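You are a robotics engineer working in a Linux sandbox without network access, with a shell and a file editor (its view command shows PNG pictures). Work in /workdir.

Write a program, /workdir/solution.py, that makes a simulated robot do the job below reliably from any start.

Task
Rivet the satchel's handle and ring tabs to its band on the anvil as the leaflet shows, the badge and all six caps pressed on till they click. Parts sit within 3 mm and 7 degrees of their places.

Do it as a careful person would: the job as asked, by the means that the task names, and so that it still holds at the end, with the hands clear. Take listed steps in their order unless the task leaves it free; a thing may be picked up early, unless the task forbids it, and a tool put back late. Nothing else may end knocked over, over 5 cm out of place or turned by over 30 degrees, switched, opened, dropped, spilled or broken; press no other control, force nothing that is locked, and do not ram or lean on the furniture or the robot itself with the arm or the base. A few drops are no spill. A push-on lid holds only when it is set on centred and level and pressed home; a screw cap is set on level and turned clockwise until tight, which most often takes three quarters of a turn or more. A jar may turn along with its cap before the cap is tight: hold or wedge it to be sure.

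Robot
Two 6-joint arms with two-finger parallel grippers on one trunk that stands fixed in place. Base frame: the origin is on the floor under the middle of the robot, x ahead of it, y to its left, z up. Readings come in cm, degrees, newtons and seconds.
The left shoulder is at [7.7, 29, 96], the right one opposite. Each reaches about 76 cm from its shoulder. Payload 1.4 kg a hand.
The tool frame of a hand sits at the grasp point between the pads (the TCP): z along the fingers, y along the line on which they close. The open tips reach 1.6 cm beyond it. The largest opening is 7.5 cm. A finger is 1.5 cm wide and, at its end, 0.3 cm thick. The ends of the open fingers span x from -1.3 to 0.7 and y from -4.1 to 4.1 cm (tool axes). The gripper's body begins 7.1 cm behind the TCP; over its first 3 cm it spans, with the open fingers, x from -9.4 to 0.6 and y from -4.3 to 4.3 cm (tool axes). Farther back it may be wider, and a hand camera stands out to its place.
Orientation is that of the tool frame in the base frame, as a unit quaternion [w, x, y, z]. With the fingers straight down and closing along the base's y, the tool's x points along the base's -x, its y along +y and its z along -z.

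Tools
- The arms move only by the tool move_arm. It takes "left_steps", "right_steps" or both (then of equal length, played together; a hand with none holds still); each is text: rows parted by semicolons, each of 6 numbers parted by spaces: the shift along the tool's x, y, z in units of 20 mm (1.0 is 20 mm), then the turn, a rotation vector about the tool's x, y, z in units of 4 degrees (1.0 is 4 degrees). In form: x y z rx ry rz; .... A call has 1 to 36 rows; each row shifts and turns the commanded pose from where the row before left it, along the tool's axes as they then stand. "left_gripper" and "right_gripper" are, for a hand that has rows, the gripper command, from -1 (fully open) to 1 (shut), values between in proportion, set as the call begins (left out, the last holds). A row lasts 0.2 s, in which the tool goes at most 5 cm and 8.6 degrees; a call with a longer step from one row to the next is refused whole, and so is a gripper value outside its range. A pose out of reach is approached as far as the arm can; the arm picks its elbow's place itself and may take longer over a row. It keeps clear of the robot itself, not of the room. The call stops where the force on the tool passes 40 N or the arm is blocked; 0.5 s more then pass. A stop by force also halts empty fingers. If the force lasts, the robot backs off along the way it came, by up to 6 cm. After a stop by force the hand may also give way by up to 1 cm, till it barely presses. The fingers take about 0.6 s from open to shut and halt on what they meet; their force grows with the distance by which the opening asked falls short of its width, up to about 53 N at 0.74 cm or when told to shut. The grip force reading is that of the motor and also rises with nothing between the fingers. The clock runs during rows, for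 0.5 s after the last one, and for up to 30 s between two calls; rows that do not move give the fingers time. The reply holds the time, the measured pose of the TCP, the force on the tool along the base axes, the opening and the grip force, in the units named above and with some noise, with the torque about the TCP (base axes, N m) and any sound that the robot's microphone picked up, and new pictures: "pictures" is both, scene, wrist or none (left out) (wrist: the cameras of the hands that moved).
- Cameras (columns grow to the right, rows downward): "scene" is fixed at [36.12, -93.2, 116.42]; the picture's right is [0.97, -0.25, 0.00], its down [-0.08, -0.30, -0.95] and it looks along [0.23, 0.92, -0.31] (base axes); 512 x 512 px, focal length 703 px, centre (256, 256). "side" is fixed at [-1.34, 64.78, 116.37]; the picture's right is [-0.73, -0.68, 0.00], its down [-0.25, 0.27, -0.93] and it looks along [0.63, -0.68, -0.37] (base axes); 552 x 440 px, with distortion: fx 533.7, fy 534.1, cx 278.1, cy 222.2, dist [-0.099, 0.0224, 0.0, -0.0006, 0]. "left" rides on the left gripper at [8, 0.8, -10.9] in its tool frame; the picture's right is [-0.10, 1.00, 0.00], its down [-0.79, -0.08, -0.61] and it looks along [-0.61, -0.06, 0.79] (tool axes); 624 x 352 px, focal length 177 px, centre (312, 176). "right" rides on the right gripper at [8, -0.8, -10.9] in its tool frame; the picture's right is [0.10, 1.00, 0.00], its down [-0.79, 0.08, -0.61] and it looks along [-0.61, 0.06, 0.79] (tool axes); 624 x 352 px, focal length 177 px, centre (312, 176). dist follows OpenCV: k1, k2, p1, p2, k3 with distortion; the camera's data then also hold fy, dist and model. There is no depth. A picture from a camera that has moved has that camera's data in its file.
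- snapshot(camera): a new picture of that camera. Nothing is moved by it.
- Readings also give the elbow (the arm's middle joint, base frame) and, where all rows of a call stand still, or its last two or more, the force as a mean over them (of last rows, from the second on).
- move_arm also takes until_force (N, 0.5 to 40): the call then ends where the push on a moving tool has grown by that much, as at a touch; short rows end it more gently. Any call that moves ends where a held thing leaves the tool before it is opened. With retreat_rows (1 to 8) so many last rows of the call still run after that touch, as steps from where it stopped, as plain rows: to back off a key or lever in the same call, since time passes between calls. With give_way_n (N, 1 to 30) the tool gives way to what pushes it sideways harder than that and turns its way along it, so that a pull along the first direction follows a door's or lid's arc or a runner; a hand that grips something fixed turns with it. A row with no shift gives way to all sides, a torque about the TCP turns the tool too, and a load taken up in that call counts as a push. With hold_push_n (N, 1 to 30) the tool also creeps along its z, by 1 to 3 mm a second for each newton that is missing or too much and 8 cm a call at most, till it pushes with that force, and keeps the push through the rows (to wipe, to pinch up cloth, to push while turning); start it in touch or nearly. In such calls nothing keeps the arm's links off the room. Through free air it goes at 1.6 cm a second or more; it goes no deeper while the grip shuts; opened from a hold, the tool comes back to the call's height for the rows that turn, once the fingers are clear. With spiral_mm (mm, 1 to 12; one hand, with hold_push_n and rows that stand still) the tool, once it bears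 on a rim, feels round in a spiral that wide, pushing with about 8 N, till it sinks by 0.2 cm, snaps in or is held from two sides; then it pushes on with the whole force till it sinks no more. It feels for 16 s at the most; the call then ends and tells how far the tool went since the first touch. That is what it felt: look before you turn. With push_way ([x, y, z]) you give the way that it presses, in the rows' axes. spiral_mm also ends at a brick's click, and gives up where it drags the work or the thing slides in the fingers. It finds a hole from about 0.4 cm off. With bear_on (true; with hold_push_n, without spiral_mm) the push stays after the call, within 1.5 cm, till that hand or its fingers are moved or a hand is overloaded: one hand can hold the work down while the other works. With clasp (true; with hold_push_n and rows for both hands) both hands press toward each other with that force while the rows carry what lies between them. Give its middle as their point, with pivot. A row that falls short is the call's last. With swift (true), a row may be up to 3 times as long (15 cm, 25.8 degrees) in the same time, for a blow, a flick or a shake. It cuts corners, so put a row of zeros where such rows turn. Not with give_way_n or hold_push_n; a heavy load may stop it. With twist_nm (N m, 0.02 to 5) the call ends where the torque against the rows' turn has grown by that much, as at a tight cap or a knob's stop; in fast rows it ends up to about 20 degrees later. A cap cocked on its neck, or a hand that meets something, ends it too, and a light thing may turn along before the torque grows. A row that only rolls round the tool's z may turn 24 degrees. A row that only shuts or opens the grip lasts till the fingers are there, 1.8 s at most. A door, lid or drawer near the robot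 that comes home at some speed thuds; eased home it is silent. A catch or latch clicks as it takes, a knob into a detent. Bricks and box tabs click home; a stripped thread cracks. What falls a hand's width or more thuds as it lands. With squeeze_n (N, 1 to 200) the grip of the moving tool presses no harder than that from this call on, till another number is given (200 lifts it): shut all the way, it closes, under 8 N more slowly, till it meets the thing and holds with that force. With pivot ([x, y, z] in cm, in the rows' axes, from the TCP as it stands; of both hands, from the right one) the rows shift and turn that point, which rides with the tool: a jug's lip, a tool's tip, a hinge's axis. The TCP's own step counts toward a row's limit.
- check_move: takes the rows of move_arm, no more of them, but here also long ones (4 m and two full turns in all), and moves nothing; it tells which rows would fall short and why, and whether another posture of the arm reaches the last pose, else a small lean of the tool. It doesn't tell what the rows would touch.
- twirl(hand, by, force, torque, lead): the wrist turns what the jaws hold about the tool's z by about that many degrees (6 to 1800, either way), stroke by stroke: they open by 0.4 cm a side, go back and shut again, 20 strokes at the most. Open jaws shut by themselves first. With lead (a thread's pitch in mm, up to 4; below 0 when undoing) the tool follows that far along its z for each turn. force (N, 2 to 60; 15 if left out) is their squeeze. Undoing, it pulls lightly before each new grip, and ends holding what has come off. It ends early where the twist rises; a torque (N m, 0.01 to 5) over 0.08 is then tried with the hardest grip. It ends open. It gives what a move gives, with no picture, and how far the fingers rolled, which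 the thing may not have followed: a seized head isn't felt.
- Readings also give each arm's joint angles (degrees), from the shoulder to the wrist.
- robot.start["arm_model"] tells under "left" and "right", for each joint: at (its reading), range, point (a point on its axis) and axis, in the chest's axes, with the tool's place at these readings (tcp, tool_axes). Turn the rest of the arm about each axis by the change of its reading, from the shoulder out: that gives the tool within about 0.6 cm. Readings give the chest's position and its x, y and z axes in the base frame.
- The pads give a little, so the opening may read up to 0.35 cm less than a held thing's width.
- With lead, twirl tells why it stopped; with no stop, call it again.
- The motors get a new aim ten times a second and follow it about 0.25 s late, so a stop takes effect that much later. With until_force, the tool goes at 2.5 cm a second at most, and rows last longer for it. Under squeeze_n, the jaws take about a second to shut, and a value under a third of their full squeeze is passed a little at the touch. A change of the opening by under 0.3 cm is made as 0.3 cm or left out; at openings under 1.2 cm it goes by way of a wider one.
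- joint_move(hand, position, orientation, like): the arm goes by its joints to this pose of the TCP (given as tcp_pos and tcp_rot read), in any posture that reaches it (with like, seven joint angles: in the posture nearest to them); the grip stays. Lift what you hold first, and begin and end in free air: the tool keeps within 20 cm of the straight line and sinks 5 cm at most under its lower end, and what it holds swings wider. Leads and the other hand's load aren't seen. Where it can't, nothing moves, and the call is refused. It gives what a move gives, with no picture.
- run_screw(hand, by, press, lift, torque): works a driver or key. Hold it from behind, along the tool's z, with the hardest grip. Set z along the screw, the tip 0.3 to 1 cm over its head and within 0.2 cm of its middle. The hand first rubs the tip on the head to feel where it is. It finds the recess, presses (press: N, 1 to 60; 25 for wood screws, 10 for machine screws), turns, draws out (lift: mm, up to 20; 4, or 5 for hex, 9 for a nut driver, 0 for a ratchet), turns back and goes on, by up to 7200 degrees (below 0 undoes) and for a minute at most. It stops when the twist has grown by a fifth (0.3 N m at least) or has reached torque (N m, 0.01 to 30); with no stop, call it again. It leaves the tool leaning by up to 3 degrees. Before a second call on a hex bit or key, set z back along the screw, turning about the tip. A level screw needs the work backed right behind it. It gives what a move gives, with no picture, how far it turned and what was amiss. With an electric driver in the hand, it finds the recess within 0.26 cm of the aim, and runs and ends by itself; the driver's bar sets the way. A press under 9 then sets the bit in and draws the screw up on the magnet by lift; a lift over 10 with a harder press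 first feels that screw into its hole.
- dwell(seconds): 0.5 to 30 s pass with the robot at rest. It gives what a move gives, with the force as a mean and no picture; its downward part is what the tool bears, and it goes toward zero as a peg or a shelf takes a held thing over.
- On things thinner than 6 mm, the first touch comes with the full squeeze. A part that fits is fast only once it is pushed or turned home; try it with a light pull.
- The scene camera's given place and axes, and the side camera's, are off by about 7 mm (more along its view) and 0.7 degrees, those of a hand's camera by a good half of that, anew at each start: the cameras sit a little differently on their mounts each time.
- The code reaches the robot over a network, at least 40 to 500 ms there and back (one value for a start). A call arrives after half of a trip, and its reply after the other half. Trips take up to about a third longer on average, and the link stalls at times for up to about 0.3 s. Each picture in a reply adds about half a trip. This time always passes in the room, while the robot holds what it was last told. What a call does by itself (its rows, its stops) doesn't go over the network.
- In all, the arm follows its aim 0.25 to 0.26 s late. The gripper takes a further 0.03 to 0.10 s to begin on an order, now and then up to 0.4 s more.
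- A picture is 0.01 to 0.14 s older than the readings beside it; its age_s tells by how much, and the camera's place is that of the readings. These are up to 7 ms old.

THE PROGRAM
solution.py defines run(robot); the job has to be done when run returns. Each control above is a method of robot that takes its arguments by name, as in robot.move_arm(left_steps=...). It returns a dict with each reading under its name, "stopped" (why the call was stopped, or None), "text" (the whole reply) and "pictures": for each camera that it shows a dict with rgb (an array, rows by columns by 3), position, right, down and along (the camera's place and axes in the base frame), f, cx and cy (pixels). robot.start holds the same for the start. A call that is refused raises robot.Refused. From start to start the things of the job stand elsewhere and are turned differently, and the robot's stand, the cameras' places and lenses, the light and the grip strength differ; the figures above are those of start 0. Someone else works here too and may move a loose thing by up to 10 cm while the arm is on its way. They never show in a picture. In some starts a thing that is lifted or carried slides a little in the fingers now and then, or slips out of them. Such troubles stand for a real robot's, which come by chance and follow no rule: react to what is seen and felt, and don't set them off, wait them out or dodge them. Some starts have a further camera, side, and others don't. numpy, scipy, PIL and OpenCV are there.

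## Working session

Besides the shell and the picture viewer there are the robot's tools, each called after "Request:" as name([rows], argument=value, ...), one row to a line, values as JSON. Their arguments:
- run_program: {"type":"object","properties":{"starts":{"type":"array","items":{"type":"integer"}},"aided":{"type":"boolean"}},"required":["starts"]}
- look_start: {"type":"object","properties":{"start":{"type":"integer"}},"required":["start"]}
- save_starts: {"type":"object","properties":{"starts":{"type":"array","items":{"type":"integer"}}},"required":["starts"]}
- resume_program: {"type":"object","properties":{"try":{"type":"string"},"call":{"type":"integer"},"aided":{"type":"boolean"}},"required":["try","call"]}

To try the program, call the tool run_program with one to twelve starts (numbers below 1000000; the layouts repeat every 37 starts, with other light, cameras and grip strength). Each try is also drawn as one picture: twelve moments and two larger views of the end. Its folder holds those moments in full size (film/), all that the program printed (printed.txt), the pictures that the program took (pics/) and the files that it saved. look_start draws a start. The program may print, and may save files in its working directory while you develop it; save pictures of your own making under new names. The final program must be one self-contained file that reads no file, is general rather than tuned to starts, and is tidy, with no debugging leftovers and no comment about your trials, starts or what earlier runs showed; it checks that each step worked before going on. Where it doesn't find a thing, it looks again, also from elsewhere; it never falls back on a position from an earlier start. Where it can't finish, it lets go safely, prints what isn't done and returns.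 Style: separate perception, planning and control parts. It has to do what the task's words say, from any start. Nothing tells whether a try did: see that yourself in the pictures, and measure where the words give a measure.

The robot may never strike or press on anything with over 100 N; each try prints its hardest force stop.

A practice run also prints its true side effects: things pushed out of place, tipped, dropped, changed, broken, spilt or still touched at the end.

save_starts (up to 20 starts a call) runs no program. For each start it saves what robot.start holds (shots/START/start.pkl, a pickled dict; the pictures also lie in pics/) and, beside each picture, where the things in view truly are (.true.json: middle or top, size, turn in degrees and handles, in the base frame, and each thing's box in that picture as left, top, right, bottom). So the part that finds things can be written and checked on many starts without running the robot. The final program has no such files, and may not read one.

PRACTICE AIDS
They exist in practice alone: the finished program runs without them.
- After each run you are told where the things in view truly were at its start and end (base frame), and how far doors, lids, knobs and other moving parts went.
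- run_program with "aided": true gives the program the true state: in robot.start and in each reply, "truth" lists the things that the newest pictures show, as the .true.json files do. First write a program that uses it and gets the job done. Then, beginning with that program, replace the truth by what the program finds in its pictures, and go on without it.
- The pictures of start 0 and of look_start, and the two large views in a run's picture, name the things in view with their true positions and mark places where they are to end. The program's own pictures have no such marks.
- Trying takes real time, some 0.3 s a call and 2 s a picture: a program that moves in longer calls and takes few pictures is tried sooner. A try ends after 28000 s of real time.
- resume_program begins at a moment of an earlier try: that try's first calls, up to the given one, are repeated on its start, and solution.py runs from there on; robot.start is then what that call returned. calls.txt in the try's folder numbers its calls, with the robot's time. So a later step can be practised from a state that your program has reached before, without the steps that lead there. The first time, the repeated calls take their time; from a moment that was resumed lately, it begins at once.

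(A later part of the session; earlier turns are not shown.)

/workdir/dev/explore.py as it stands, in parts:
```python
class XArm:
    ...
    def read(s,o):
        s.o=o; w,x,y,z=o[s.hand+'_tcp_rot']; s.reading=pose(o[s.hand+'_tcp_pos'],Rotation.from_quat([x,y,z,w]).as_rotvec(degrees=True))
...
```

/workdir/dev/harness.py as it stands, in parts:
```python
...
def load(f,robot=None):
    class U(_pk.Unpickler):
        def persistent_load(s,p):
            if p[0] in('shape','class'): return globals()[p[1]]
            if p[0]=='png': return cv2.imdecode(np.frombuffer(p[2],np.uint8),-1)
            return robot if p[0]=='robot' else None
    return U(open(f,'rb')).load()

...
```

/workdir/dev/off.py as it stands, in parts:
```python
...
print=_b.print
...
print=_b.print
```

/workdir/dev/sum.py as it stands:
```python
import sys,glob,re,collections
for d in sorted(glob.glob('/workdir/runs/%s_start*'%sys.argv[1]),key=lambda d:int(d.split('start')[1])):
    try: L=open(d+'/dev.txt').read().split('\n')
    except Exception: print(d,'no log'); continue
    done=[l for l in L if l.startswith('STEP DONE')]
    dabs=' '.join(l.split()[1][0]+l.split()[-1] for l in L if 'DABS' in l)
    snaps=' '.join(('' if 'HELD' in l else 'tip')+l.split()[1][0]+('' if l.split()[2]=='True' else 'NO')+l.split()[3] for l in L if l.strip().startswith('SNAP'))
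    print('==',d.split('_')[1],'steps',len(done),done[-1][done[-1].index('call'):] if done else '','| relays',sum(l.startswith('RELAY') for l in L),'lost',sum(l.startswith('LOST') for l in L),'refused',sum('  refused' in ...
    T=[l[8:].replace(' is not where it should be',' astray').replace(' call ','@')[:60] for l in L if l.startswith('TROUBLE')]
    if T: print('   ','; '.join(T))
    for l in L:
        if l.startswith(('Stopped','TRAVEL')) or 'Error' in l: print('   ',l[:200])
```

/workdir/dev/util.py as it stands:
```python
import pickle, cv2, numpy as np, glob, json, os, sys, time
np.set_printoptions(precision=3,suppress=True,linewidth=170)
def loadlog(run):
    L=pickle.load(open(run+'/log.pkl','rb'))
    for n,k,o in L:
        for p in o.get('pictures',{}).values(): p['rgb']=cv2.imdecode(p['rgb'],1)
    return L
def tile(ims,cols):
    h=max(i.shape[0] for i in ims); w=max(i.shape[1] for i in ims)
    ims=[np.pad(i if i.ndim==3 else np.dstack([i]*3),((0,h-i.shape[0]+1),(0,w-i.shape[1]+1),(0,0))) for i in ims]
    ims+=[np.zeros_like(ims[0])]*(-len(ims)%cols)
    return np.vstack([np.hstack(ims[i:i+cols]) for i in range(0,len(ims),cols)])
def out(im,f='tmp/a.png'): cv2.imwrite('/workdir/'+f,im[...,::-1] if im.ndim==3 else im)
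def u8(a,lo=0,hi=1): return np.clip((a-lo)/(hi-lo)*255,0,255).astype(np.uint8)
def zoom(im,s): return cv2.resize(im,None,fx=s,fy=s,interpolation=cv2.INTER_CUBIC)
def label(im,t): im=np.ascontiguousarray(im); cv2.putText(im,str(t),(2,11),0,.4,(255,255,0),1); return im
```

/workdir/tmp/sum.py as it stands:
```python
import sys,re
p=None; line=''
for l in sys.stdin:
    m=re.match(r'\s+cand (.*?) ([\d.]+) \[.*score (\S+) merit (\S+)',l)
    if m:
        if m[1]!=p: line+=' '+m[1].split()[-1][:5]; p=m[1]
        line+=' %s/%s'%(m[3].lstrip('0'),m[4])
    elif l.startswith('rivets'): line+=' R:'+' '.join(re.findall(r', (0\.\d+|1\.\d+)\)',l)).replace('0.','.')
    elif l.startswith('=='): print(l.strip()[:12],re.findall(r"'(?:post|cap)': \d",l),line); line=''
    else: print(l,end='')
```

```bash
cd /workdir; python3 dev/sum.py 040; grep -h ANVIL runs/040*/dev.txt | head -20
```

```text
== start0 steps 4 call 387 real 1269 | relays 2 lost 0 refused 0 | dabs p4 p3 p3 p5 p2 p2 s5 b4 b1 b17 b27 b1 b5 b1 | snaps bNO33 bNO33 bNO36 bNO36 bNO39
    a post astray@80; the badge does not go into its place@497; the badge does not go into its place@626; a badge astray@704; a badge astray@722
        if s.n==LIMIT: raise RuntimeError('call limit')
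    RuntimeError: call limit
== start1 steps 4 call 344 real 1190 | relays 0 lost 0 refused 0 | dabs p4 p2 p25 p1 p3 p3 p2 s5 b6 b32 | snaps bNO39
    a post astray@177; the badge does not go into its place@405; the badge does not go into its place@476; the badge does not go into its place@549; the badge does not go into its place@623; the badge does not go into its place@699; the badge does not go into its place@773
        if s.n==LIMIT: raise RuntimeError('call limit')
    RuntimeError: call limit
== start2 steps 9 call 629 real 2600 | relays 1 lost 1 refused 0 | dabs p20 p2 p3 p8 p4 p2 s10 b6 b5 b26 b2 b1 b1 r1 r1 h13 | snaps bNO39 bNO39 bNO39 bNO39 tipb20
    the left arm was stopped on its way@271; a strip astray@272; the badge does not go into its place@506; a handle astray@674
    TRAVEL ['stopped in row 8 (left hand): the held thing left the tool; the commanded pose is now the measured one']
        if s.n==LIMIT: raise RuntimeError('call limit')
    RuntimeError: call limit
== start3 steps 7 call 458 real 1592 | relays 1 lost 0 refused 0 | dabs p28 p2 p4 p3 p3 p3 s9 b4 b2 b2 b10 r1 r1 h2 | snaps bNO39 bNO39 tipb25
    a handle astray@491
        if s.n==LIMIT: raise RuntimeError('call limit')
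    RuntimeError: call limit
== start4 steps 4 call 317 real 1201 | relays 0 lost 1 refused 5 | dabs p4 p4 p2 p3 p1 p3 s9 b5 b2 b1 | snaps bNO39 bNO20
    the badge does not go into its place@392; a badge astray@414; a badge astray@465; a badge astray@489; a badge astray@514; a badge astray@535; the right arm was stopped on its way@540; a badge astray@565
    TRAVEL ["right hand out of reach, approached as far as the arm can: row 23 (row 23: the arm would meet the robot's body; short by 0.6 cm and 0.0 degrees)"]
    Stopped: the badge at 0.0 cm from the anvil's middle does not stay in its place.
== start5 steps 4 call 319 real 1368 | relays 0 lost 0 refused 0 | dabs p3 p4 p3 p4 p3 p2 s4 b2 b18 b23 b22 | snaps bNO20 bNO20
    a badge astray@461; a badge astray@471; a badge astray@557; a badge astray@643; a badge astray@723; a badge astray@805; a badge astray@893
        if s.n==LIMIT: raise RuntimeError('call limit')
    RuntimeError: call limit
    TRAVEL ["left hand out of reach, approached as far as the arm can: row 9 (row 9: the arm can't take that pose from this posture; short by 2.9 cm and 3.0 degrees)"]
== start8 steps 7 call 581 real 2477 | relays 1 lost 0 refused 0 | dabs p3 p3 p2 p8 p2 p4 s7 b9 b1 b1 b1 b10 r1 r1 h7 | snaps bNO39 bNO39 bNO39 tipb29
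    the badge does not go into its place@368; the badge does not go into its place@451; a handle astray@613
        if s.n==LIMIT: raise RuntimeError('call limit')
    RuntimeError: call limit
    TRAVEL ['left hand out of reach, approached as far as the arm can: row 7 (row 7: joint 4 at its end (1 is at the shoulder); short by 1.0 cm and 3.0 degrees)']
== start9 steps 7 call 336 real 1110 | relays 0 lost 0 refused 0 | dabs p3 p2 p4 p4 p3 p3 s5 b3 b5 r1 r1 h3 | snaps b33
    a handle astray@365; no handle can be taken up@852
        if s.n==LIMIT: raise RuntimeError('call limit')
    RuntimeError: call limit
== start13 steps 14 call 803 real 3452 | relays 2 lost 0 refused 12 | dabs p2 p2 p2 p2 p7 p3 s4 b5 b2 b25 b3 b2 b3 r1 r1 h1 c2 c2 c2 c1 c9 c1 c1 | snaps bNO39 bNO39 bNO39 bNO39 tipb33 c20 c20 c25 c29 cNO39 c33 c20
    the badge does not go into its place@424
== start16 steps 17 call 436 real 1293 | relays 2 lost 0 refused 13 | dabs p7 p15 p6 p3 p3 p3 | snaps 
    a post astray@71; a post astray@198; the right arm was stopped on its way@203; a cap astray@296; no hand gets at a cap@347; no hand gets at a cap@361; no hand gets at a cap@376; no hand gets at a cap@391; no hand gets at a cap@406; no hand gets at a cap@421
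    TRAVEL ["stopped in row 23 (right hand): the arm was blocked (arm near the robot's body); the commanded pose is now the measured one"]
    Stopped: no hand gets at a cap.
== start25 steps 0  | relays 1 lost 0 refused 0 | dabs p3 p2 p4 | snaps 
    the post at 12.1 cm from the anvil's middle cannot be looked; the post at 12.1 cm from the anvil's middle cannot be looked; the post at 12.1 cm from the anvil's middle cannot be looked; the post at 12.1 cm from the anvil's middle cannot be looked; the post at 12.1 cm from the anvil's middle cannot be looked; the post at 12.1 cm from the anvil's middle cannot be looked; the post at 12.1 cm from the anvil's middle cannot be looked
    Stopped: the post at 12.1 cm from the anvil's middle cannot be looked at.
== start31 steps 8 call 345 real 1642 | relays 0 lost 0 refused 0 | dabs p2 p2 p3 p1 p3 | snaps 
    a post astray@141; no hand gets at a post@295; no hand gets at a post@303; no hand gets at a post@310; no hand gets at a post@317; no hand gets at a post@324; no hand gets at a post@331; no hand gets at a post@338
    Stopped: no hand gets at a post.
ANVIL [51.75 -1.74 74.  ] 89.8 call 56 cpu 52 mem ['157088', '139420']
ANVIL [51.75 -1.74 74.  ] 89.8 call 116 cpu 114 mem ['157088', '140436']
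ANVIL [51.75 -1.74 74.  ] 89.8 call 712 cpu 202 mem ['157088', '140288']
ANVIL [51.75 -1.74 74.  ] 89.8 call 810 cpu 390 mem ['178620', '161016']
ANVIL [41.73  8.96 74.  ] 90.1 call 60 cpu 53 mem ['147068', '139376']
ANVIL [41.73  8.96 74.  ] 90.1 call 185 cpu 83 mem ['147068', '142708']
ANVIL [42.42  4.49 74.  ] 90.4 call 59 cpu 51 mem ['147644', '136508']
ANVIL [36.75  3.64 74.  ] 89.5 call 68 cpu 52 mem ['147028', '139468']
ANVIL [36.75  3.64 74.  ] 89.5 call 78 cpu 60 mem ['147028', '141892']
ANVIL [36.75  3.64 74.  ] 89.5 call 252 cpu 115 mem ['147028', '142568']
ANVIL [36.75  3.64 74.  ] 89.5 call 304 cpu 131 mem ['147028', '143076']
ANVIL [46.31  8.9  74.  ] 89.6 call 60 cpu 52 mem ['147596', '141504']
ANVIL [46.31  8.9  74.  ] 89.6 call 293 cpu 117 mem ['147596', '138708']
ANVIL [46.31  8.9  74.  ] 89.6 call 756 cpu 265 mem ['178224', '160640']
ANVIL [46.31  8.9  74.  ] 89.6 call 837 cpu 352 mem ['178224', '156744']
ANVIL [57.6  -3.19 74.  ] 44.7 call 48 cpu 57 mem ['153780', '132132']
ANVIL [57.6  -3.19 74.  ] 44.7 call 62 cpu 73 mem ['153780', '143784']
ANVIL [46.58  9.12 74.  ] 90.3 call 58 cpu 51 mem ['148136', '135708']
ANVIL [46.58  9.12 74.  ] 90.3 call 572 cpu 202 mem ['178704', '167008']
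ANVIL [46.58  9.12 74.  ] 90.3 call 651 cpu 268 mem ['178704', '164328']
```

```bash
cd /workdir && awk '/PLAN badge/{f=1} f{print} /STEP DONE the badge/{exit}' runs/040_start3/dev.txt | cut -c1-170 | head -70;  awk '/PLAN badge/{f=1} f{print} /STEP DONE the badge/{exit}' runs/040_start9/dev.txt | cut -c1-170
```

```text
PLAN badge at 0.0 cm from  badge [36.1  1.1 75.4]->[46.6  9.1 77.2] left cost 2.4 tilt 5->5 az -90->-90 at [-0.3  0.   0.1]
 seen q 0.93 [ 0.02  0.02 -0.    0.    0.    0.11] [0.93] None
 at grasp q 0.96 err [ 0.06  0.01  0.07  0.05 -0.01  0.08] [0.03 0.12 0.29]
 shut w 1.68 of 1.76 []
  in hand [0.96] [ 0.04 -0.01  0.02 -0.    0.01  0.03] w 1.68 None
  in hand [0.96] [ 0.   -0.01  0.01 -0.02  0.08 -0.04] w 1.68 None
  in hand [0.96] [-0.   -0.    0.01  0.01  0.06 -0.01] w 1.68 None
  in hand [0.96] [-0.01 -0.    0.    0.01  0.06 -0.02] w 1.68 None
   dab [ 0.03  0.08 -0.16] [-0.3  0.2  2.8] j [-0.13  0.32 -0.08 -0.06 -0.3  -0.16]
   levelled [0.01 0.1  0.13] None
   dab [ 0.28  0.06 -0.02] [-1.5  0.7  2.8] j [-0.31  0.1  -0.2  -0.31 -0.17 -0.09]
   dab [ 0.05  0.13 -0.14] [-0.   0.1  2.8] j [-0.29  0.07  0.16 -0.25 -0.3  -0.01]
  DABS badge left 2
   press 20 [-0.03 -0.01  0.  ] [-1.41  0.53  1.91] []
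   press 25 [-0.03  0.03 -0.01] [-0.83  0.45  1.49] []
   press 29 [-0.14  0.1   0.01] [-1.12  0.51  0.69] []
   press 33 [-0.08  0.08 -0.01] [-0.06 -0.03  2.5 ] []
   press 36 [-0.07  0.09 -0.01] [-0.7  -0.35  3.04] []
   press 39 [-0.09  0.07  0.  ] [ 0.81 -0.79  2.39] []
  SNAPHELD badge False 39 tilt 5 r 46 w 1.65 [-0.09  0.07  0.    0.17 -0.16  0.08]
  in hand [0.96] [-0.04  0.01  0.01  0.02  0.15 -0.  ] w 1.65 None
  in hand [1.0] [-0.01 -0.    0.01 -0.01  0.13  0.  ] w 1.65 None
   dab [ 0.08 -0.17 -0.04] [-0.9 -0.2  2.7] j [ 0.05  0.13 -0.12 -0.15 -0.29 -0.31]
   levelled [0.   0.02 0.03] None
   dab [0.2  0.2  0.02] [-0.9  0.6  2.4] j [-0.4   0.17 -0.39  0.21 -0.17 -0.15]
   dab [ 0.07  0.16 -0.11] [ 0.6 -0.6  2.5] j [-0.25 -0.09  0.42 -0.49 -0.06  0.09]
  DABS badge left 2
   press 20 [-0.02 -0.06  0.02] [ 0.49 -0.17  1.59] []
   press 25 [-0.09  0.02  0.02] [-0.41  0.57  0.85] []
   press 29 [-0.09 -0.03 -0.01] [-1.06  0.68  1.72] []
   press 33 [-0.06  0.03  0.02] [-0.08  0.09  1.67] []
   press 36 [-0.09 -0.02  0.02] [ 1.58 -0.95  2.13] []
   press 39 [-0.13  0.01  0.01] [-0.29  0.07  0.28] []
  SNAPHELD badge False 39 tilt 5 r 46 w 1.65 [-0.13  0.01  0.01 -0.24 -0.4   0.05]
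  in hand [1.0] [-0.03 -0.    0.01  0.01  0.15  0.07] w 1.65 None
  in hand [1.0] [-0.01  0.    0.01  0.02  0.09  0.06] w 1.65 None
   dab [0.05 0.09 0.02] [ 1.  -0.3  3.7] j [-0.11 -0.24  0.51 -0.57 -0.23  0.11]
   levelled [-0.   -0.01 -0.02] None
   dab [ 0.29  0.22 -0.  ] [ 0.7 -0.3  3.2] j [-0.44 -0.25  0.45 -0.8  -0.03  0.13]
   dab [0.1  0.05 0.01] [ 1.1 -0.4  4.4] j [-0.17 -0.46  0.81 -0.93 -0.13  0.08]
   dab [ 0.03 -0.03  0.02] [ 1.1 -0.7  3.2] j [-0.04 -0.57  0.99 -1.01 -0.13 -0.11]
   dab [-0.03 -0.09  0.  ] [0.2 0.2 2.1] j [ 0.07 -0.6   1.1  -1.08 -0.12 -0.04]
   dab [-0.06 -0.02 -0.01] [-0.2  0.3  3.6] j [-0.04 -0.45  0.84 -0.69 -0.29 -0.13]
   dab [-0.01 -0.1  -0.02] [-1.3  1.   2.6] j [ 0.   -0.23  0.44 -0.51 -0.3  -0.13]
   dab [-0.07 -0.12 -0.  ] [ 0.3 -0.4  3.4] j [ 0.07 -0.36  0.65 -0.6  -0.29 -0.07]
   dab [-0.04 -0.04 -0.01] [-1.4  1.   1.7] j [-0.04 -0.39  0.72 -0.64 -0.29 -0.12]
  in hand [0.96] [-0.04 -0.    0.    0.01  0.18  0.02] w 1.65 None
  in hand [0.96] [-0.02 -0.    0.01 -0.01  0.19 -0.02] w 1.65 None
   dab [-0.02  0.01 -0.02] [-0.9  0.1  2.3] j [ 0.01  0.2  -0.19  0.23 -0.19 -0.11]
   levelled [0.   0.01 0.02] None
   dab [0.22 0.21 0.01] [ 1.6 -1.1  5. ] j [-0.42  0.06 -0.16 -0.02 -0.18 -0.28]
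   dab [ 0.11  0.15 -0.1 ] [-0.7  1.   1.9] j [-0.29 -0.    0.22 -0.36 -0.16 -0.11]
  DABS badge left 10
 RESULT badge at 0.0 cm from  q 0.99 [ 0.07 -0.01 -0.   -0.5  -0.26  0.39] None call 396
PUSH badge [46.4  9.2 77.2]->[46.4  9.2 77.2] left cost 0.0 tilt 0->0 az -119->-119 at [-0.1  0.   0.6] r 46
   on top [-0.11 -0.08 -0.03] [ 0.46 -0.22  4.5 ] 0.32
   press 20 [0.03 0.05 0.03] [ 0.07 -0.2   2.44] []
    HEARD heard: snap call 404
   press 25 [-0.19  0.06 -0.04] [-1.15  1.25  0.37] ['heard: snap']
  SNAP badge True 25
STEP DONE the badge at 0.0 cm from the anvil's middle call 405 real 1465
PLAN badge at 0.0 cm from  badge [38.3 10.5 75.5]->[47.   9.3 77.2] left cost 2.4 tilt 10->10 az 64->-90 at [0.3 0.  0.2]
 seen q 0.96 [-0.02 -0.09 -0.   -0.    0.   -0.66] [0.96] None
 at grasp q 0.96 err [ 0.01 -0.07 -0.    0.1   0.11 -0.21] [0.15 0.08 0.28]
 shut w 1.68 of 1.76 []
  in hand [0.95] [-0.    0.    0.01  0.02  0.05  0.01] w 1.68 None
  in hand [1.0] [-0.01 -0.    0.01 -0.01  0.1  -0.01] w 1.68 None
  in hand [1.0] [-0.01 -0.    0.01 -0.    0.12 -0.01] w 1.68 None
  in hand [1.0] [-0.01 -0.    0.01  0.    0.08  0.02] w 1.68 None
   dab [0.04 0.05 0.01] [ 0.8 -0.5  4.4] j [-0.12  0.06 -0.05  0.04 -0.34 -0.22]
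   levelled [-0.   -0.01 -0.01] None
   dab [ 0.3   0.25 -0.01] [ 0.3 -0.1  3.9] j [-0.51 -0.25  0.5  -0.8  -0.2  -0.36]
   dab [ 0.19  0.08 -0.  ] [0.5 0.4 4.1] j [-0.26 -0.33  0.63 -0.9  -0.18 -0.11]
   dab [ 0.12 -0.02  0.01] [0.9 0.4 3.8] j [-0.13 -0.48  0.9  -1.15 -0.2   0.04]
   dab [-0.03 -0.08 -0.03] [ 0.2 -0.1  3.4] j [-0.02 -0.67  1.34 -1.38 -0.29  0.22]
   dab [-0.07  0.   -0.16] [-1.4  0.4  2.4] j [-0.02 -0.27  0.89 -0.91 -0.15  0.18]
  DABS badge left 5
   press 20 [-0.07  0.01  0.02] [ 0.58 -0.35  3.33] []
   press 25 [-0.08  0.03  0.02] [-0.1  -0.07  3.29] []
   press 29 [-0.07  0.   -0.  ] [-0.45  0.43  2.33] []
    HEARD heard: snap call 279
   press 33 [-0.06  0.06 -0.05] [-0.83  0.27  1.44] ['heard: snap']
  SNAPHELD badge True 33 tilt 10 r 46 w 1.66 [-0.06  0.06 -0.05 -0.   -0.16 -0.14]
 RESULT badge at 0.0 cm from  q 0.99 [ 0.08  0.02 -0.12 -0.53 -0.79 -0.69] None call 287
STEP DONE the badge at 0.0 cm from the anvil's middle call 287 real 1000
```

```bash
cd /workdir && cat > dev/asm.py <<'E'
import sys; exec(open('/workdir/dev/off.py').read())
d='/workdir/runs/'+sys.argv[1]; lo,hi=int(sys.argv[2]),int(sys.argv[3]); names=sys.argv[4].split(',') if len(sys.argv)>4 else ['band']; last=None
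for f in sorted(glob.glob(d+'/v/*.pkl')):
    n=int(f[-8:-4])
    if not lo<=n<=hi: continue
    S=load(f); T=[t for t in S['truth'] or [] if any(m in t['name'] for m in names)]
    s=' | '.join('%s %s y%d t%d'%(t['name'][-5:],t['centre'],t['yaw'],t['tilt']) for t in T)
    if s!=last: print(n,s)
    last=s
E
for k in 0 1 4 5; do echo start $k; python3 dev/asm.py 040_start$k 300 660 | head -14; grep -n -E "TROUBLE|SNAP|DABS b|LOST" runs/040_start$k/dev.txt | head -12 | cut -c1-110; done
```

```text
start 0
301  band [54.5, 23.2, 76.2] y10 t0
366  band [54.9, -0.5, 79.3] y-90 t2
369  band [52.5, -1.2, 79.0] y-90 t0
371  band [52.4, -1.1, 77.9] y-90 t2
372  band [52.5, -1.4, 78.1] y-90 t1
373  band [52.4, -1.4, 78.2] y-90 t1
374  band [52.3, -0.9, 77.3] y-90 t2
379  band [52.4, -1.0, 76.9] y-90 t0
402  band [52.5, -1.0, 76.9] y-90 t0
424  band [52.3, -1.1, 76.9] y-90 t0
426  band [52.4, -1.2, 76.9] y-90 t0
437  band [52.4, -1.1, 76.9] y-90 t0
439  band [52.4, -0.9, 76.9] y-90 t0
448  band [52.3, -1.2, 76.9] y-90 t0
22:TROUBLE a post is not where it should be call 80
191:  DABS band left 4
205:  DABS badge right 1
210:  SNAPHELD badge False 33 tilt 34 r 53 w 1.66 [-0.06  0.11  0.05  0.59  0.22 -0.16]
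240:  DABS badge right 17
245:  SNAPHELD badge False 33 tilt 32 r 54 w 1.66 [-0.11  0.06  0.05  0.69  0.28  0.16]
294:TROUBLE the badge does not go into its place call 497
346:  DABS badge right 27
352:  SNAPHELD badge False 36 tilt 38 r 53 w 1.66 [-0.17  0.17  0.01  1.06  0.47  0.49]
401:TROUBLE the badge does not go into its place call 626
415:  DABS badge right 1
421:  SNAPHELD badge False 36 tilt 62 r 53 w 1.26 [-0.34 -0.04 -0.08  2.1  -0.39  0.76]
start 1
300  band [37.7, 32.9, 76.2] y-16 t0
321  band [37.7, 33.0, 76.2] y-16 t0
323  band [44.8, 9.0, 79.8] y-90 t0
326  band [42.4, 8.9, 78.8] y-90 t1
328  band [42.5, 8.7, 78.1] y-90 t0
329  band [42.3, 8.7, 78.1] y-90 t0
331  band [42.4, 8.8, 78.1] y-90 t0
332  band [42.3, 8.8, 78.1] y-90 t0
333  band [42.4, 8.9, 77.5] y-90 t0
338  band [42.4, 8.9, 76.9] y-90 t0
369  band [42.4, 9.0, 76.9] y-90 t0
395  band [42.6, 9.0, 76.9] y-90 t0
397  band [42.5, 9.1, 76.9] y-90 t0
408  band [42.4, 9.0, 76.9] y-90 t0
96:TROUBLE a post is not where it should be call 177
206:  DABS band left 6
263:TROUBLE the badge does not go into its place call 405
320:TROUBLE the badge does not go into its place call 476
377:TROUBLE the badge does not go into its place call 549
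434:TROUBLE the badge does not go into its place call 623
491:TROUBLE the badge does not go into its place call 699
548:TROUBLE the badge does not go into its place call 773
605:  DABS badge left 32
612:  SNAPHELD badge False 39 tilt 6 r 41 w 1.65 [-0.14  0.06 -0.01 -0.18  0.33 -0.06]
start 4
301  band [47.6, -6.4, 78.1] y-90 t0
302  band [47.3, -6.3, 78.2] y-90 t1
303  band [47.5, -6.4, 78.2] y-90 t1
304  band [47.3, -6.1, 78.0] y-90 t2
305  band [47.3, -5.9, 77.6] y-90 t1
311  band [47.4, -6.0, 76.9] y-90 t0
343  band [52.0, -5.8, 74.6] y-90 t166
186:  DABS band left 5
201:  DABS badge right 2
208:  SNAPHELD badge False 39 tilt 14 r 48 w 1.65 [-0.2  -0.31 -0.05 -0.56  0.26 -0.38]
257:TROUBLE the badge does not go into its place call 392
264:TROUBLE a badge is not where it should be call 414
285:  DABS badge right 1
287:  SNAPHELD badge False 20 tilt 6 r 46 w 0.51 [ 0.59 -0.16 -0.37 -1.46 -0.82  0.18]
288:LOST badge 0.51 [46.88 -8.04 81.29] [] None
289:TROUBLE a badge is not where it should be call 465
299:TROUBLE a badge is not where it should be call 489
309:TROUBLE a badge is not where it should be call 514
322:TROUBLE a badge is not where it should be call 535
start 5
300  band [59.2, 4.5, 79.7] y-90 t1
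303  band [57.4, 4.0, 78.7] y-90 t0
305  band [57.7, 3.7, 78.2] y-90 t1
306  band [57.4, 4.1, 77.1] y-90 t1
312  band [57.4, 3.9, 76.9] y-90 t0
333  band [57.5, 3.9, 76.9] y-90 t0
344  band [58.7, 3.6, 77.6] y-88 t25
346  band [62.5, 3.2, 75.3] y-89 t36
366  band [62.6, 3.2, 75.4] y-90 t37
406  band [62.6, 3.2, 75.1] y-92 t28
168:  DABS band left 2
207:  DABS badge left 18
209:  SNAPHELD badge False 20 tilt 32 r 58 w 3.81 [ 0.68 -0.13 -1.1   1.76  1.77  0.4 ]
245:  DABS badge left 23
247:  SNAPHELD badge False 20 tilt 61 r 58 w 3.81 [ 0.91 -0.51 -0.35 -1.86 -0.55  0.25]
282:  DABS badge left 22
288:TROUBLE a badge is not where it should be call 461
298:TROUBLE a badge is not where it should be call 471
341:TROUBLE a badge is not where it should be call 557
384:TROUBLE a badge is not where it should be call 643
424:TROUBLE a badge is not where it should be call 723
464:TROUBLE a badge is not where it should be call 805
```

```bash
cd /workdir && sed -n 192,236p runs/040_start5/dev.txt | cut -c1-120 | awk 'NR<22'; echo; sed -n 196,215p runs/040_start4/dev.txt | cut -c1-120; echo;  awk '/PLAN badge/{f=1} f{print} /TROUBLE the badge/{exit}' runs/040_start1/dev.txt | grep -v "in hand" | cut -c1-62 | head -42; grep "RESULT band" runs/040*/dev.txt | cut -c1-170
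```

```text
   levelled [-0.43  0.03  0.21] None
   dab [ 0.29  0.24 -0.05] [ 0.4 -0.1  5.8] j [-0.4   0.97 -1.99  1.48 -0.23 -0.16]
   dab [ 0.02  0.12 -0.02] [ 0.1 -0.   6.3] j [-0.13  0.78 -1.78  1.83 -0.07 -0.12]
   dab [0.08 0.08 0.  ] [ 0.2 -0.1  5.8] j [-0.17  0.76 -1.75  1.63 -0.21  0.03]
   dab [-0.03 -0.07 -0.01] [-0.7  0.6  4.5] j [-0.01  0.89 -2.08  2.04 -0.26  0.1 ]
   dab [-0.95  0.6   0.  ] [-2.8  2.   8.3] j [-0.01  0.27 -1.59  4.52  0.01 -0.49]
   dab [ 0.21 -0.33 -0.02] [-0.4  0.4  5.8] j [ 0.13  1.51 -3.13  2.1  -0.18  0.07]
   dab [-0.98  0.27 -0.01] [-3.1  1.5  7.4] j [ 0.14  0.83 -2.76  5.35 -0.39 -0.07]
   dab [ 0.42 -0.34 -0.02] [-1.7  0.9  4.9] j [-0.04  2.14 -4.4   2.81 -0.4   0.15]
  in hand [1.0] [ 0.18 -0.    0.06  0.03 -0.33 -0.02] w 3.83 None
  in hand [0.97] [ 0.01  0.   -0.01  0.04 -0.22 -0.04] w 3.83 None
   dab [-1.25  0.68 -0.14] [-1.9  0.1  7.4] j [ 0.04 -0.55  0.67  2.9  -0.14 -0.4 ]
   levelled [-0.15  0.01  0.08] None
   dab [-1.61  1.43 -0.05] [-6.   2.5  9. ] j [-0.28  1.2  -3.93  8.9   0.36 -0.87]
   dab [ 1.12 -0.25 -0.35] [-0.8  0.9  5.6] j [ -0.21   6.19 -11.97   7.47   0.47   0.2 ]
  DABS badge left 18
   press 20 [ 0.68 -0.13 -1.1 ] [-0.54  0.5   1.87] []
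  SNAPHELD badge False 20 tilt 32 r 58 w 3.81 [ 0.68 -0.13 -1.1   1.76  1.77  0.4 ]
  in hand [0.74, 0.56, 0.51, 0.51] [ 0.03  0.01  0.02 -0.07 -0.02  0.11] w 3.81 None
  in hand [0.31, 0.62, 0.59, 0.61] [-0.47  0.    0.14  0.03 -2.81 -0.03] w 3.81 None
   dab [0.22 0.11 0.05] [-2.   1.2  2.6] j [ 0.03 -0.13  0.43  0.3  -0.33 -0.28]

  in hand [1.0] [-0.    0.    0.   -0.01 -0.03 -0.01] w 1.68 None
   dab [-0.04  0.   -0.03] [1.4 0.5 3.8] j [ 0.09 -0.22  0.6  -0.5   0.24  0.37]
   levelled [ 0.   -0.03  0.03] None
   dab [-0.14  0.49 -0.03] [-1.4 -0.6  3.6] j [ 0.62  0.28 -0.45  0.06  0.14  0.38]
   dab [ 0.28 -0.04 -0.52] [1.5 0.5 2.8] j [ 0.03  0.32  0.68 -1.64  0.62 -0.02]
  DABS badge right 2
   press 20 [-0.02 -0.05 -0.02] [0.65 0.03 2.93] []
   press 25 [-0.15 -0.16 -0.01] [-1.23 -0.7   1.18] []
   press 29 [-0.21 -0.21 -0.01] [-0.4  -0.13  0.55] []
   press 33 [-0.27 -0.29 -0.01] [-0.6  -0.07  1.48] []
   press 36 [-0.27 -0.34  0.01] [-0.39 -0.16  2.24] []
   press 39 [-0.2  -0.31 -0.05] [1.2 0.1 0. ] ['stopped in row 11 (right hand): the arm was blocked; the commanded pose 
  SNAPHELD badge False 39 tilt 14 r 48 w 1.65 [-0.2  -0.31 -0.05 -0.56  0.26 -0.38]
  in hand [1.0] [-0.06 -0.   -0.03 -0.02 -0.11 -0.01] w 1.65 None
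  in hand [1.0] [-0.02  0.   -0.   -0.01  0.02 -0.04] w 1.65 None
   dab [-0.31  0.07 -0.5 ] [-1.1 -0.6  1.8] j [ 0.2   0.76 -0.22  0.23  0.08  0.14]
   levelled [ 0.03 -0.39  0.37] None
   dab [-0.    0.41 -0.01] [0.4 0.3 3.6] j [ 0.39  0.4  -0.73  0.21 -0.07  0.13]
   dab [ 0.09  0.21 -0.02] [-1.  -0.7  1.9] j [ 0.1   0.14 -0.21 -0.23 -0.17 -0.05]
   dab [ 0.09  0.11 -0.02] [-0.2  0.2  3. ] j [ 0.05  0.13 -0.19 -0.16 -0.01  0.13]

PLAN badge at 0.0 cm from  badge [34.1  6.5 75.4]->[41.7  9.  
 seen q 0.96 [ 0.02  0.1  -0.    0.    0.   -0.53] [0.96] None
 at grasp q 0.94 err [-0.07  0.07 -0.07  0.17  0.16 -0.27] [-0
 shut w 1.68 of 1.76 []
   dab [-0.09  0.01 -0.16] [-0.9  0.5  1.8] j [ 0.06  0.16  0.
   levelled [0.01 0.1  0.13] None
   dab [0.17 0.18 0.02] [-0.2  0.1  3.5] j [-0.39 -0.08  0.08 
   dab [ 0.12  0.13 -0.02] [ 0.8 -0.6  4.6] j [-0.23 -0.07  0.
   dab [0.18 0.02 0.  ] [ 0.8 -0.1  4. ] j [-0.16  0.11 -0.22 
   dab [ 0.08 -0.05 -0.02] [-0.6  0.4  3. ] j [-0.05  0.06 -0.
   dab [ 0.06  0.08 -0.01] [-1.   1.   2.8] j [-0.12 -0.03  0.
   dab [ 0.02  0.06 -0.02] [-1.3  0.9  3.2] j [-0.07 -0.07  0.
   dab [ 0.03 -0.03 -0.02] [-0.4  0.6  2.9] j [ 0.01 -0.27  0.
   dab [ 0.08  0.05 -0.01] [ 0.6 -0.2  3.2] j [-0.16 -0.18  0.
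   dab [-0.2  -0.08 -0.02] [-1.1  0.   2.9] j [-0.   -0.08  0.
   levelled [0.   0.01 0.02] None
   dab [ 0.18  0.1  -0.02] [-0.8  0.8  2.4] j [-0.38 -0.02  0.
   dab [0.15 0.05 0.  ] [ 1.2 -0.3  4. ] j [-0.26 -0.28  0.46 
   dab [ 0.13  0.07 -0.01] [-0.1  0.1  2.7] j [-0.25 -0.33  0.
   dab [ 0.24 -0.14  0.28] [-0.1  0.3 -0.2] j [-0.06 -0.24 -0.
   dab [ 0.09  0.16 -0.02] [ 0.5 -0.2  4.5] j [-0.31 -0.16  0.
   dab [-0.08  0.13 -0.01] [-0.2  0.3  3.4] j [-0.13 -0.31  0.
   dab [ 0.1   0.02 -0.01] [-0.3 -0.1  3.4] j [-0.13 -0.32  0.
   dab [ 0.01  0.15 -0.03] [0.  0.2 3.6] j [-0.18 -0.19  0.43 
   dab [-0.08 -0.03 -0.03] [-0.3  0.4  2.6] j [-0.06  0.22 -0.
   levelled [0.   0.02 0.02] None
   dab [0.13 0.17 0.02] [ 0.5 -0.5  5.3] j [-0.4   0.14 -0.32 
   dab [0.14 0.09 0.  ] [-1.2  0.8  2.9] j [-0.29  0.22 -0.42 
   dab [ 0.03 -0.02  0.05] [-0.6  0.2  2.6] j [-0.14  0.05 -0.
   dab [-0.02 -0.12  0.02] [-0.7  0.6  2.8] j [ 0.03 -0.14  0.
   dab [ 0.12  0.03 -0.  ] [-1.1  0.9  3.4] j [-0.18  0.05 -0.
   dab [-0.12 -0.13  0.02] [-0.4  0.3  3. ] j [ 0.13 -0.29  0.
   dab [-0.06 -0.1   0.04] [-0.3  0.1  3.4] j [ 0.01 -0.23  0.
   dab [0.02 0.01 0.02] [ 0.6 -0.8  4.3] j [-0.13 -0.11  0.13 
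   dab [-0.21 -0.03 -0.02] [-0.4 -0.1  3.6] j [ 0.05 -0.06  0.
   levelled [0.   0.01 0.02] None
   dab [0.1  0.07 0.02] [ 0.2 -0.3  5.5] j [-0.28  0.05 -0.15 
   dab [ 0.14  0.15 -0.  ] [0.3 0.2 4.8] j [-0.29 -0.08  0.16 
   dab [-0.03  0.03  0.  ] [ 0.2 -0.7  5.4] j [-0.1   0.1  -0.
   dab [ 0.11 -0.12 -0.01] [ 0.5 -0.   3.6] j [-0.02  0.05 -0.
   dab [0.09 0.13 0.01] [-0.3  0.2  4.7] j [-0.21  0.05 -0.1  
   dab [-0.14 -0.09 -0.02] [ 0.7 -0.3  4.8] j [ 0.17  0.03 -0.
runs/040_start0/dev.txt: RESULT band at 0.0 cm from t q 0.79 [-0.01  0.01 -0.04  0.3  -2.14 -0.04] T [52.4, -1.0, 76.9] y-90 t0 call 387
runs/040_start1/dev.txt: RESULT band at 0.0 cm from t q 0.76 [-0.09  0.03 -0.01 -0.29 -0.76 -0.37] T [42.4, 8.9, 76.9] y-90 t0 call 344
runs/040_start13/dev.txt: RESULT band at 0.0 cm from t q 0.84 [-0.08  0.06 -0.04 -0.16 -0.99 -0.21] T [42.4, 4.0, 76.9] y-90 t0 call 297
runs/040_start2/dev.txt: RESULT band at 0.0 cm from t q 0.81 [-0.03 -0.03 -0.07 -0.29  0.7  -0.02] T [47.4, 9.0, 76.9] y-90 t0 call 375
runs/040_start3/dev.txt: RESULT band at 0.0 cm from t q 0.83 [-0.04  0.02 -0.04 -0.22 -0.83  0.29] T [47.4, 8.9, 76.9] y-90 t0 call 331
runs/040_start4/dev.txt: RESULT band at 0.0 cm from t q 0.89 [-0.02 -0.08 -0.08  0.21 -0.21  0.09] T [47.4, -6.0, 76.9] y-90 t0 call 317
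runs/040_start5/dev.txt: RESULT band at 0.0 cm from t q 0.83 [-0.02 -0.   -0.05 -0.2  -0.84 -0.32] T [57.4, 3.9, 76.9] y-90 t0 call 319
runs/040_start8/dev.txt: RESULT band at 0.0 cm from t q 0.66 [-0.08 -0.01 -0.03 -0.29 -0.54 -0.16] T [42.4, 13.9, 76.9] y-90 t0 call 307
runs/040_start9/dev.txt: RESULT band at 0.0 cm from t q 0.88 [-0.05 -0.02  0.01 -0.14 -0.72  0.21] T [47.4, 8.9, 76.9] y-90 t0 call 256
```

```bash
cd /workdir && grep -n HEARD runs/040_start[0145]/dev.txt | head -20; python3 - <<'E'
import re
def show(run,lo,hi,hand):
    t=open('/workdir/runs/%s/log.txt'%run).read().split('## ')[1:]
    for b in t:
        n=int(b.split()[0])
        if lo<=n<=hi:
            L=b.split('\n'); g=lambda k:[l.split(':',1)[1] for l in L if l.startswith(hand+'_'+k)]
            print(n,L[0][len(str(n)):60],*g('tcp_pos'),*g('ft_force'),*g('joint'),[l[:150] for l in L[1:] if l and not l.startswith(('left_','right_','chest','time','stops so'))])
show('040_start4',328,337,'right'); show('040_start5',328,343,'left')
E
ls runs/040_start4/v | sed -n 95,125p | tr '\n' ' '; sed -n 162,170p runs/040_start5/dev.txt | cut -c1-150; grep "PLAN badge" runs/040*/dev.txt | cut -c1-190
```

```text
328  move_arm {}   [47.46, -5.93, 79.8]  [-0.6, -0.3, 0.1]  [30.1, 53.9, 0.0, 66.5, 53.6, 76.8, -60.9] ["right joints allow a turn about the tool's z of: [180.0, -50.0]"]
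329  move_arm {'pictures': 'wrist'}   [47.39, -5.91, 79.47]  [-1.2, -1.4, 0.1]  [30.1, 54.3, 0.0, 66.4, 53.5, 76.8, -60.8] ["right joints allow a turn about the tool's z of: [180.0, -50.0]"]
330  move_arm {}   [47.46, -5.79, 79.22]  [-0.7, 0.3, 0.0]  [30.2, 54.7, 0.0, 66.2, 53.2, 76.8, -60.7] ["right joints allow a turn about the tool's z of: [180.0, -50.0]"]
331  move_arm {'pictures': 'wrist'}   [47.44, -5.86, 78.83]  [0.5, 0.9, 3.5]  [30.2, 54.6, 0.0, 67.5, 51.8, 76.9, -60.6] ["right joints allow a turn about the tool's z of: [180.0, -50.0]"]
332  move_arm {}   [47.43, -6.05, 78.8]  [-1.0, -0.2, 4.0]  [29.9, 54.4, 0.0, 67.8, 51.8, 76.8, -61.1] ["right joints allow a turn about the tool's z of: [180.0, -50.0]"]
333  move_arm {}   [47.81, -6.55, 78.3]  [1.4, 0.8, 2.3]  [29.4, 54.5, 0.0, 68.9, 50.0, 77.2, -61.5] ["right joints allow a turn about the tool's z of: [180.0, -50.0]"]
334  move_arm {'squeeze_n': 200}   [47.73, -6.48, 78.27]  [-0.4, 0.6, 4.1]  [29.6, 53.9, 0.0, 70.1, 48.9, 77.4, -61.3] ["right joints allow a turn about the tool's z of: [180.0, -50.0]"]
335  move_arm {'squeeze_n': 200}   [47.6, -6.6, 78.28]  [-1.1, -0.9, 2.0]  [29.5, 54.0, 0.0, 69.8, 49.6, 77.5, -61.2] ["right joints allow a turn about the tool's z of: [180.0, -50.0]"]
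336  move_arm {'squeeze_n': 200}   [47.6, -6.76, 78.3]  [-0.3, -0.3, 1.0]  [29.4, 54.6, 0.0, 68.7, 50.9, 77.4, -61.4] ["right joints allow a turn about the tool's z of: [180.0, -50.0]"]
337  move_arm {'squeeze_n': 200}   [47.51, -6.79, 78.29]  [-0.3, 0.6, 2.6]  [29.4, 54.3, 0.0, 69.3, 50.6, 77.4, -61.4] ["right joints allow a turn about the tool's z of: [180.0, -50.0]"]
328  move_arm {'pictures': 'wrist'}   [57.09, 4.09, 81.8]  [-0.1, 0.2, 1.0]  [29.9, 55.9, 0.0, 63.0, 29.9, 106.9, 25.5] ["left joints allow a turn about the tool's z of: [140.0, -90.0]"]
329  move_arm {}   [56.79, 4.3, 80.01]  [-1.5, -0.5, -0.2]  [29.8, 56.8, 0.0, 65.3, 27.2, 106.7, 25.2] ["left joints allow a turn about the tool's z of: [140.0, -90.0]"]
330  move_arm {}   [56.88, 4.38, 79.67]  [3.5, -2.0, -0.9]  [29.7, 56.9, 0.0, 65.9, 26.1, 106.5, 24.8] ["left joints allow a turn about the tool's z of: [140.0, -90.0]"]
331  move_arm {'pictures': 'wrist'}   [56.89, 4.43, 79.5]  [0.1, 0.1, 0.5]  [29.6, 57.0, 0.0, 66.1, 25.7, 106.5, 24.8] ["left joints allow a turn about the tool's z of: [140.0, -90.0]"]
332  move_arm {}   [56.84, 4.54, 79.01]  [-0.5, 0.3, 0.6]  [29.6, 57.6, 0.0, 66.0, 25.7, 106.5, 24.8] ["left joints allow a turn about the tool's z of: [140.0, -90.0]"]
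333  move_arm {'pictures': 'wrist'}   [56.91, 4.5, 78.73]  [-0.8, 0.4, 2.9]  [29.4, 58.1, 0.0, 65.6, 25.6, 106.0, 24.7] ["left joints allow a turn about the tool's z of: [140.0, -90.0]"]
334  move_arm {}   [56.99, 3.9, 78.73]  [0.8, -0.7, 3.4]  [30.0, 59.0, 0.0, 64.0, 26.3, 106.3, 25.4] ["left joints allow a turn about the tool's z of: [150.0, -90.0]"]
335  move_arm {}   [56.71, 3.89, 78.75]  [-0.9, 0.6, 2.7]  [30.1, 58.5, 0.0, 64.9, 26.1, 106.3, 25.4] ["left joints allow a turn about the tool's z of: [150.0, -90.0]"]
336  move_arm {}   [56.79, 3.78, 78.73]  [-0.2, -1.1, 3.6]  [30.2, 58.5, 0.0, 64.9, 25.7, 106.4, 25.5] ["left joints allow a turn about the tool's z of: [150.0, -90.0]"]
337  move_arm {}   [56.73, 3.74, 78.76]  [-0.9, 0.8, 2.9]  [30.3, 58.6, 0.0, 64.6, 26.3, 106.4, 25.4] ["left joints allow a turn about the tool's z of: [140.0, -90.0]"]
338  move_arm {}   [56.77, 3.77, 78.75]  [0.0, -0.2, 4.3]  [30.3, 58.3, 0.0, 65.3, 25.4, 106.5, 25.4] ["left joints allow a turn about the tool's z of: [150.0, -90.0]"]
339  move_arm {}   [56.61, 3.63, 78.75]  [-0.6, 0.5, 3.1]  [30.4, 58.4, 0.0, 65.0, 25.9, 106.4, 25.5] ["left joints allow a turn about the tool's z of: [150.0, -90.0]"]
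340  move_arm {}   [56.63, 3.78, 78.75]  [-0.6, 0.2, 4.1]  [30.3, 58.3, 0.0, 65.4, 25.7, 106.4, 25.4] ["left joints allow a turn about the tool's z of: [140.0, -90.0]"]
341  move_arm {}   [56.66, 3.78, 78.75]  [-0.3, 0.9, 4.0]  [30.3, 58.4, 0.0, 65.2, 25.8, 106.5, 25.5] ["left joints allow a turn about the tool's z of: [150.0, -90.0]"]
342  move_arm {}   [56.3, 4.2, 78.84]  [0.5, -0.4, 0.8]  [30.0, 57.9, 0.0, 65.3, 27.2, 106.1, 25.4] ["left joints allow a turn about the tool's z of: [140.0, -90.0]"]
343  move_arm {}   [56.14, 4.61, 78.84]  [0.5, -0.8, 0.9]  [29.7, 57.9, 0.0, 64.9, 28.6, 105.9, 25.2] ["left joints allow a turn about the tool's z of: [140.0, -90.0]"]
0280.pkl 0282.pkl 0284.pkl 0286.pkl 0289.pkl 0291.pkl 0294.pkl 0296.pkl 0299.pkl 0301.pkl 0302.pkl 0303.pkl 0304.pkl 0305.pkl 0311.pkl 0313.pkl 0315.pkl 0317.pkl 0319.pkl 0321.pkl 0324.pkl 0326.pkl 0329.pkl 0331.pkl 0343.pkl 0345.pkl 0356.pkl 0358.pkl 0369.pkl 0371.pkl 0382.pkl   in hand [0.91, 0.91, 0.65, 0.63] [ 0.    0.03  0.02  0.12 -0.03 -0.42] w 3.89 T-est [0.68 0.05 0.07] t1/0
  in hand [0.91, 0.91, 0.66, 0.81] [ 0.01 -0.    0.    0.01  0.04  0.01] w 3.89 T-est [0.62 0.06 0.08] t0/0
  in hand [0.88, 0.88, 0.47, 0.79] [-0.01  0.01 -0.01  0.06 -0.05 -0.17] w 3.89 T-est [ 0.55 -0.05  0.08] t1/0
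   dab [ 0.3  -0.19  0.12  0.34 -0.19  0.01] [-1.1 -0.2  1. ] j [ 0.04  0.67 -1.15  0.07 -0.06 -0.16]
  in hand [0.88, 0.88, 0.71, 0.39] [ 0.03 -0.02 -0.   -0.05  0.06  0.29] w 3.89 T-est [0.63 0.02 0.08] t1/0
   dab [-0.08  0.11 -1.14 -0.06  0.11 -0.87] [ 2.8 -0.5 -0.3] j [ 0.07  0.25  1.33 -1.72  0.61  0.11]
  DABS band left 2
 RESULT band at 0.0 cm from t q 0.83 [-0.02 -0.   -0.05 -0.2  -0.84 -0.32] T [57.4, 3.9, 76.9] y-90 t0 call 319
STEP DONE the band at 0.0 cm from the anvil's middle call 319 real 1368
runs/040_start0/dev.txt:PLAN badge at 0.0 cm from  badge [39.1  2.2 75.4]->[51.7 -1.7 77.2] right cost 3.9 tilt 35->35 az 57->90 at [0.3 0.  0.5]
runs/040_start0/dev.txt:PLAN badge at 0.0 cm from  badge [39.2  2.3 75.4]->[51.7 -1.7 77.2] right cost 3.9 tilt 35->35 az 56->90 at [0.3 0.  0.5]
runs/040_start0/dev.txt:PLAN badge at 0.0 cm from  badge [39.7  2.8 75.4]->[51.7 -1.7 77.2] right cost 3.9 tilt 35->35 az 56->90 at [0.3 0.  0.5]
runs/040_start0/dev.txt:PLAN badge at 0.0 cm from  badge [51.3 -2.4 77.9]->[51.7 -1.7 77.2] right cost 9.9 tilt 19->45 az 2->-0 at [ 0.  -0.2  0.6]
runs/040_start0/dev.txt:PLAN badge at 0.0 cm from  badge [58.5 39.9 74. ]->[51.7 -1.7 77.2] left cost 5.6 tilt 40->40 az 75->-90 at [0.3 0.  0.5]
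runs/040_start1/dev.txt:PLAN badge at 0.0 cm from  badge [34.1  6.5 75.4]->[41.7  9.  77.2] left cost 2.4 tilt 5->5 az -77->-90 at [-0.3  0.   0.1]
runs/040_start1/dev.txt:PLAN badge at 0.0 cm from  badge [34.1  6.5 75.4]->[41.7  9.  77.2] left cost 2.4 tilt 5->5 az -78->-90 at [-0.3  0.   0.1]
runs/040_start1/dev.txt:PLAN badge at 0.0 cm from  badge [34.   6.5 75.4]->[41.7  9.  77.2] left cost 2.4 tilt 5->5 az -78->-90 at [-0.3  0.   0.1]
runs/040_start1/dev.txt:PLAN badge at 0.0 cm from  badge [33.9  6.5 75.4]->[41.7  9.  77.2] left cost 2.4 tilt 5->5 az -77->-90 at [-0.3  0.   0.1]
runs/040_start1/dev.txt:PLAN badge at 0.0 cm from  badge [33.8  6.4 75.4]->[41.7  9.  77.2] left cost 2.4 tilt 5->5 az -77->-90 at [-0.3  0.   0.1]
runs/040_start1/dev.txt:PLAN badge at 0.0 cm from  badge [31.9 -1.  74.3]->[41.7  9.  77.2] left cost 2.4 tilt 5->5 az -90->-90 at [-0.3  0.   0.1]
runs/040_start1/dev.txt:PLAN badge at 0.0 cm from  badge [31.9 -1.2 74.3]->[41.7  9.  77.2] left cost 2.4 tilt 5->5 az -89->-90 at [-0.3  0.   0.1]
runs/040_start13/dev.txt:PLAN badge at 0.0 cm from  badge [33.5 -9.1 75.4]->[42.4  4.5 77.2] left cost 2.5 tilt 15->15 az -69->-90 at [-0.3  0.   0.3]
runs/040_start13/dev.txt:PLAN badge at 0.0 cm from  badge [33.7 -9.2 75.4]->[42.4  4.5 77.2] left cost 2.5 tilt 15->15 az -69->-90 at [-0.3  0.   0.3]
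runs/040_start2/dev.txt:PLAN badge at 0.0 cm from  badge [31.1  8.9 75.4]->[46.3  8.9 77.2] left cost 2.4 tilt 5->5 az -122->-90 at [-0.3  0.   0.1]
runs/040_start2/dev.txt:PLAN badge at 0.0 cm from  badge [30.7  8.6 75.4]->[46.3  8.9 77.2] left cost 2.4 tilt 5->5 az -120->-90 at [-0.3  0.   0.1]
runs/040_start3/dev.txt:PLAN badge at 0.0 cm from  badge [36.1  1.1 75.4]->[46.6  9.1 77.2] left cost 2.4 tilt 5->5 az -90->-90 at [-0.3  0.   0.1]
runs/040_start4/dev.txt:PLAN badge at 0.0 cm from  badge [ 39.9 -10.9  75.4]->[47.5 -6.1 77.2] right cost 2.6 tilt 15->15 az 98->90 at [0.3 0.  0.3]
runs/040_start4/dev.txt:PLAN badge at 0.0 cm from  badge [ 39.9 -10.8  75.4]->[47.5 -6.1 77.2] right cost 2.6 tilt 15->15 az 98->90 at [0.3 0.  0.3]
runs/040_start4/dev.txt:PLAN badge at 0.0 cm from  badge [41.6 -9.2 74. ]->[47.5 -6.1 77.2] right cost 32.3 tilt 40->40 az 82->90 at [0.3 0.  0.5]
runs/040_start4/dev.txt:PLAN badge at 0.0 cm from  badge [51.  40.2 74. ]->[47.5 -6.1 77.2] left cost 6.1 tilt 35->35 az 91->-90 at [0.3 0.  0.5]
runs/040_start4/dev.txt:PLAN badge at 0.0 cm from  badge [39.5 47.6 74. ]->[47.5 -6.1 77.2] left cost 7.6 tilt 35->35 az 91->-90 at [0.3 0.  0.5]
runs/040_start4/dev.txt:PLAN badge at 0.0 cm from  badge [22.   7.1 74. ]->[47.5 -6.1 77.2] right cost 4.4 tilt 45->45 az 107->90 at [0.2 0.  0.6]
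runs/040_start4/dev.txt:PLAN badge at 0.0 cm from  badge [ 25.2 -13.6  74. ]->[47.5 -6.1 77.2] right cost 3.7 tilt 15->15 az 89->-90 at [0.  0.  0.2]
runs/040_start5/dev.txt:PLAN badge at 0.0 cm from  badge [46.9 -1.  75.4]->[56.8  3.8 77.2] left cost 6.5 tilt 35->35 az 9->-0 at [ 0.  -0.3  0.5]
runs/040_start5/dev.txt:PLAN badge at 0.0 cm from  badge [56.1  3.9 77.7]->[56.8  3.8 77.2] right cost 34.1 tilt 37->45 az 11->-0 at [ 0.  -0.2  0.6]
runs/040_start5/dev.txt:PLAN badge at 0.0 cm from  badge [33.4 -4.3 74. ]->[56.8  3.8 77.2] left cost 6.6 tilt 35->35 az -14->-0 at [ 0.  -0.3  0.5]
runs/040_start5/dev.txt:PLAN badge at 0.0 cm from  badge [34.5 -4.2 74. ]->[56.8  3.8 77.2] left cost 6.5 tilt 35->35 az -15->-0 at [ 0.  -0.3  0.5]
runs/040_start5/dev.txt:PLAN badge at 0.0 cm from  badge [34.4 -4.3 74. ]->[56.8  3.8 77.2] left cost 6.5 tilt 35->35 az -15->-0 at [ 0.  -0.3  0.5]
runs/040_start5/dev.txt:PLAN badge at 0.0 cm from  badge [35.2 -3.9 74. ]->[56.8  3.8 77.2] left cost 6.5 tilt 35->35 az -15->-0 at [ 0.  -0.3  0.5]
runs/040_start5/dev.txt:PLAN badge at 0.0 cm from  badge [35.2 -3.8 74. ]->[56.8  3.8 77.2] left cost 6.9 tilt 40->40 az -17->-0 at [ 0.  -0.3  0.5]
runs/040_start5/dev.txt:PLAN badge at 0.0 cm from  badge [35. -4. 74.]->[56.8  3.8 77.2] left cost 5.3 tilt 35->35 az -15->-0 at [ 0.  -0.3  0.5]
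runs/040_start8/dev.txt:PLAN badge at 0.0 cm from  badge [31.3 11.6 75.4]->[41.7 14.5 77.2] left cost 2.4 tilt 5->5 az -57->-90 at [-0.3  0.   0.1]
runs/040_start8/dev.txt:PLAN badge at 0.0 cm from  badge [31.3 11.7 75.4]->[41.7 14.5 77.2] left cost 2.4 tilt 5->5 az -58->-90 at [-0.3  0.   0.1]
runs/040_start8/dev.txt:PLAN badge at 0.0 cm from  badge [31.3 11.6 75.4]->[41.7 14.5 77.2] left cost 2.4 tilt 5->5 az -58->-90 at [-0.3  0.   0.1]
runs/040_start9/dev.txt:PLAN badge at 0.0 cm from  badge [38.3 10.5 75.5]->[47.   9.3 77.2] left cost 2.4 tilt 10->10 az 64->-90 at [0.3 0.  0.2]
```

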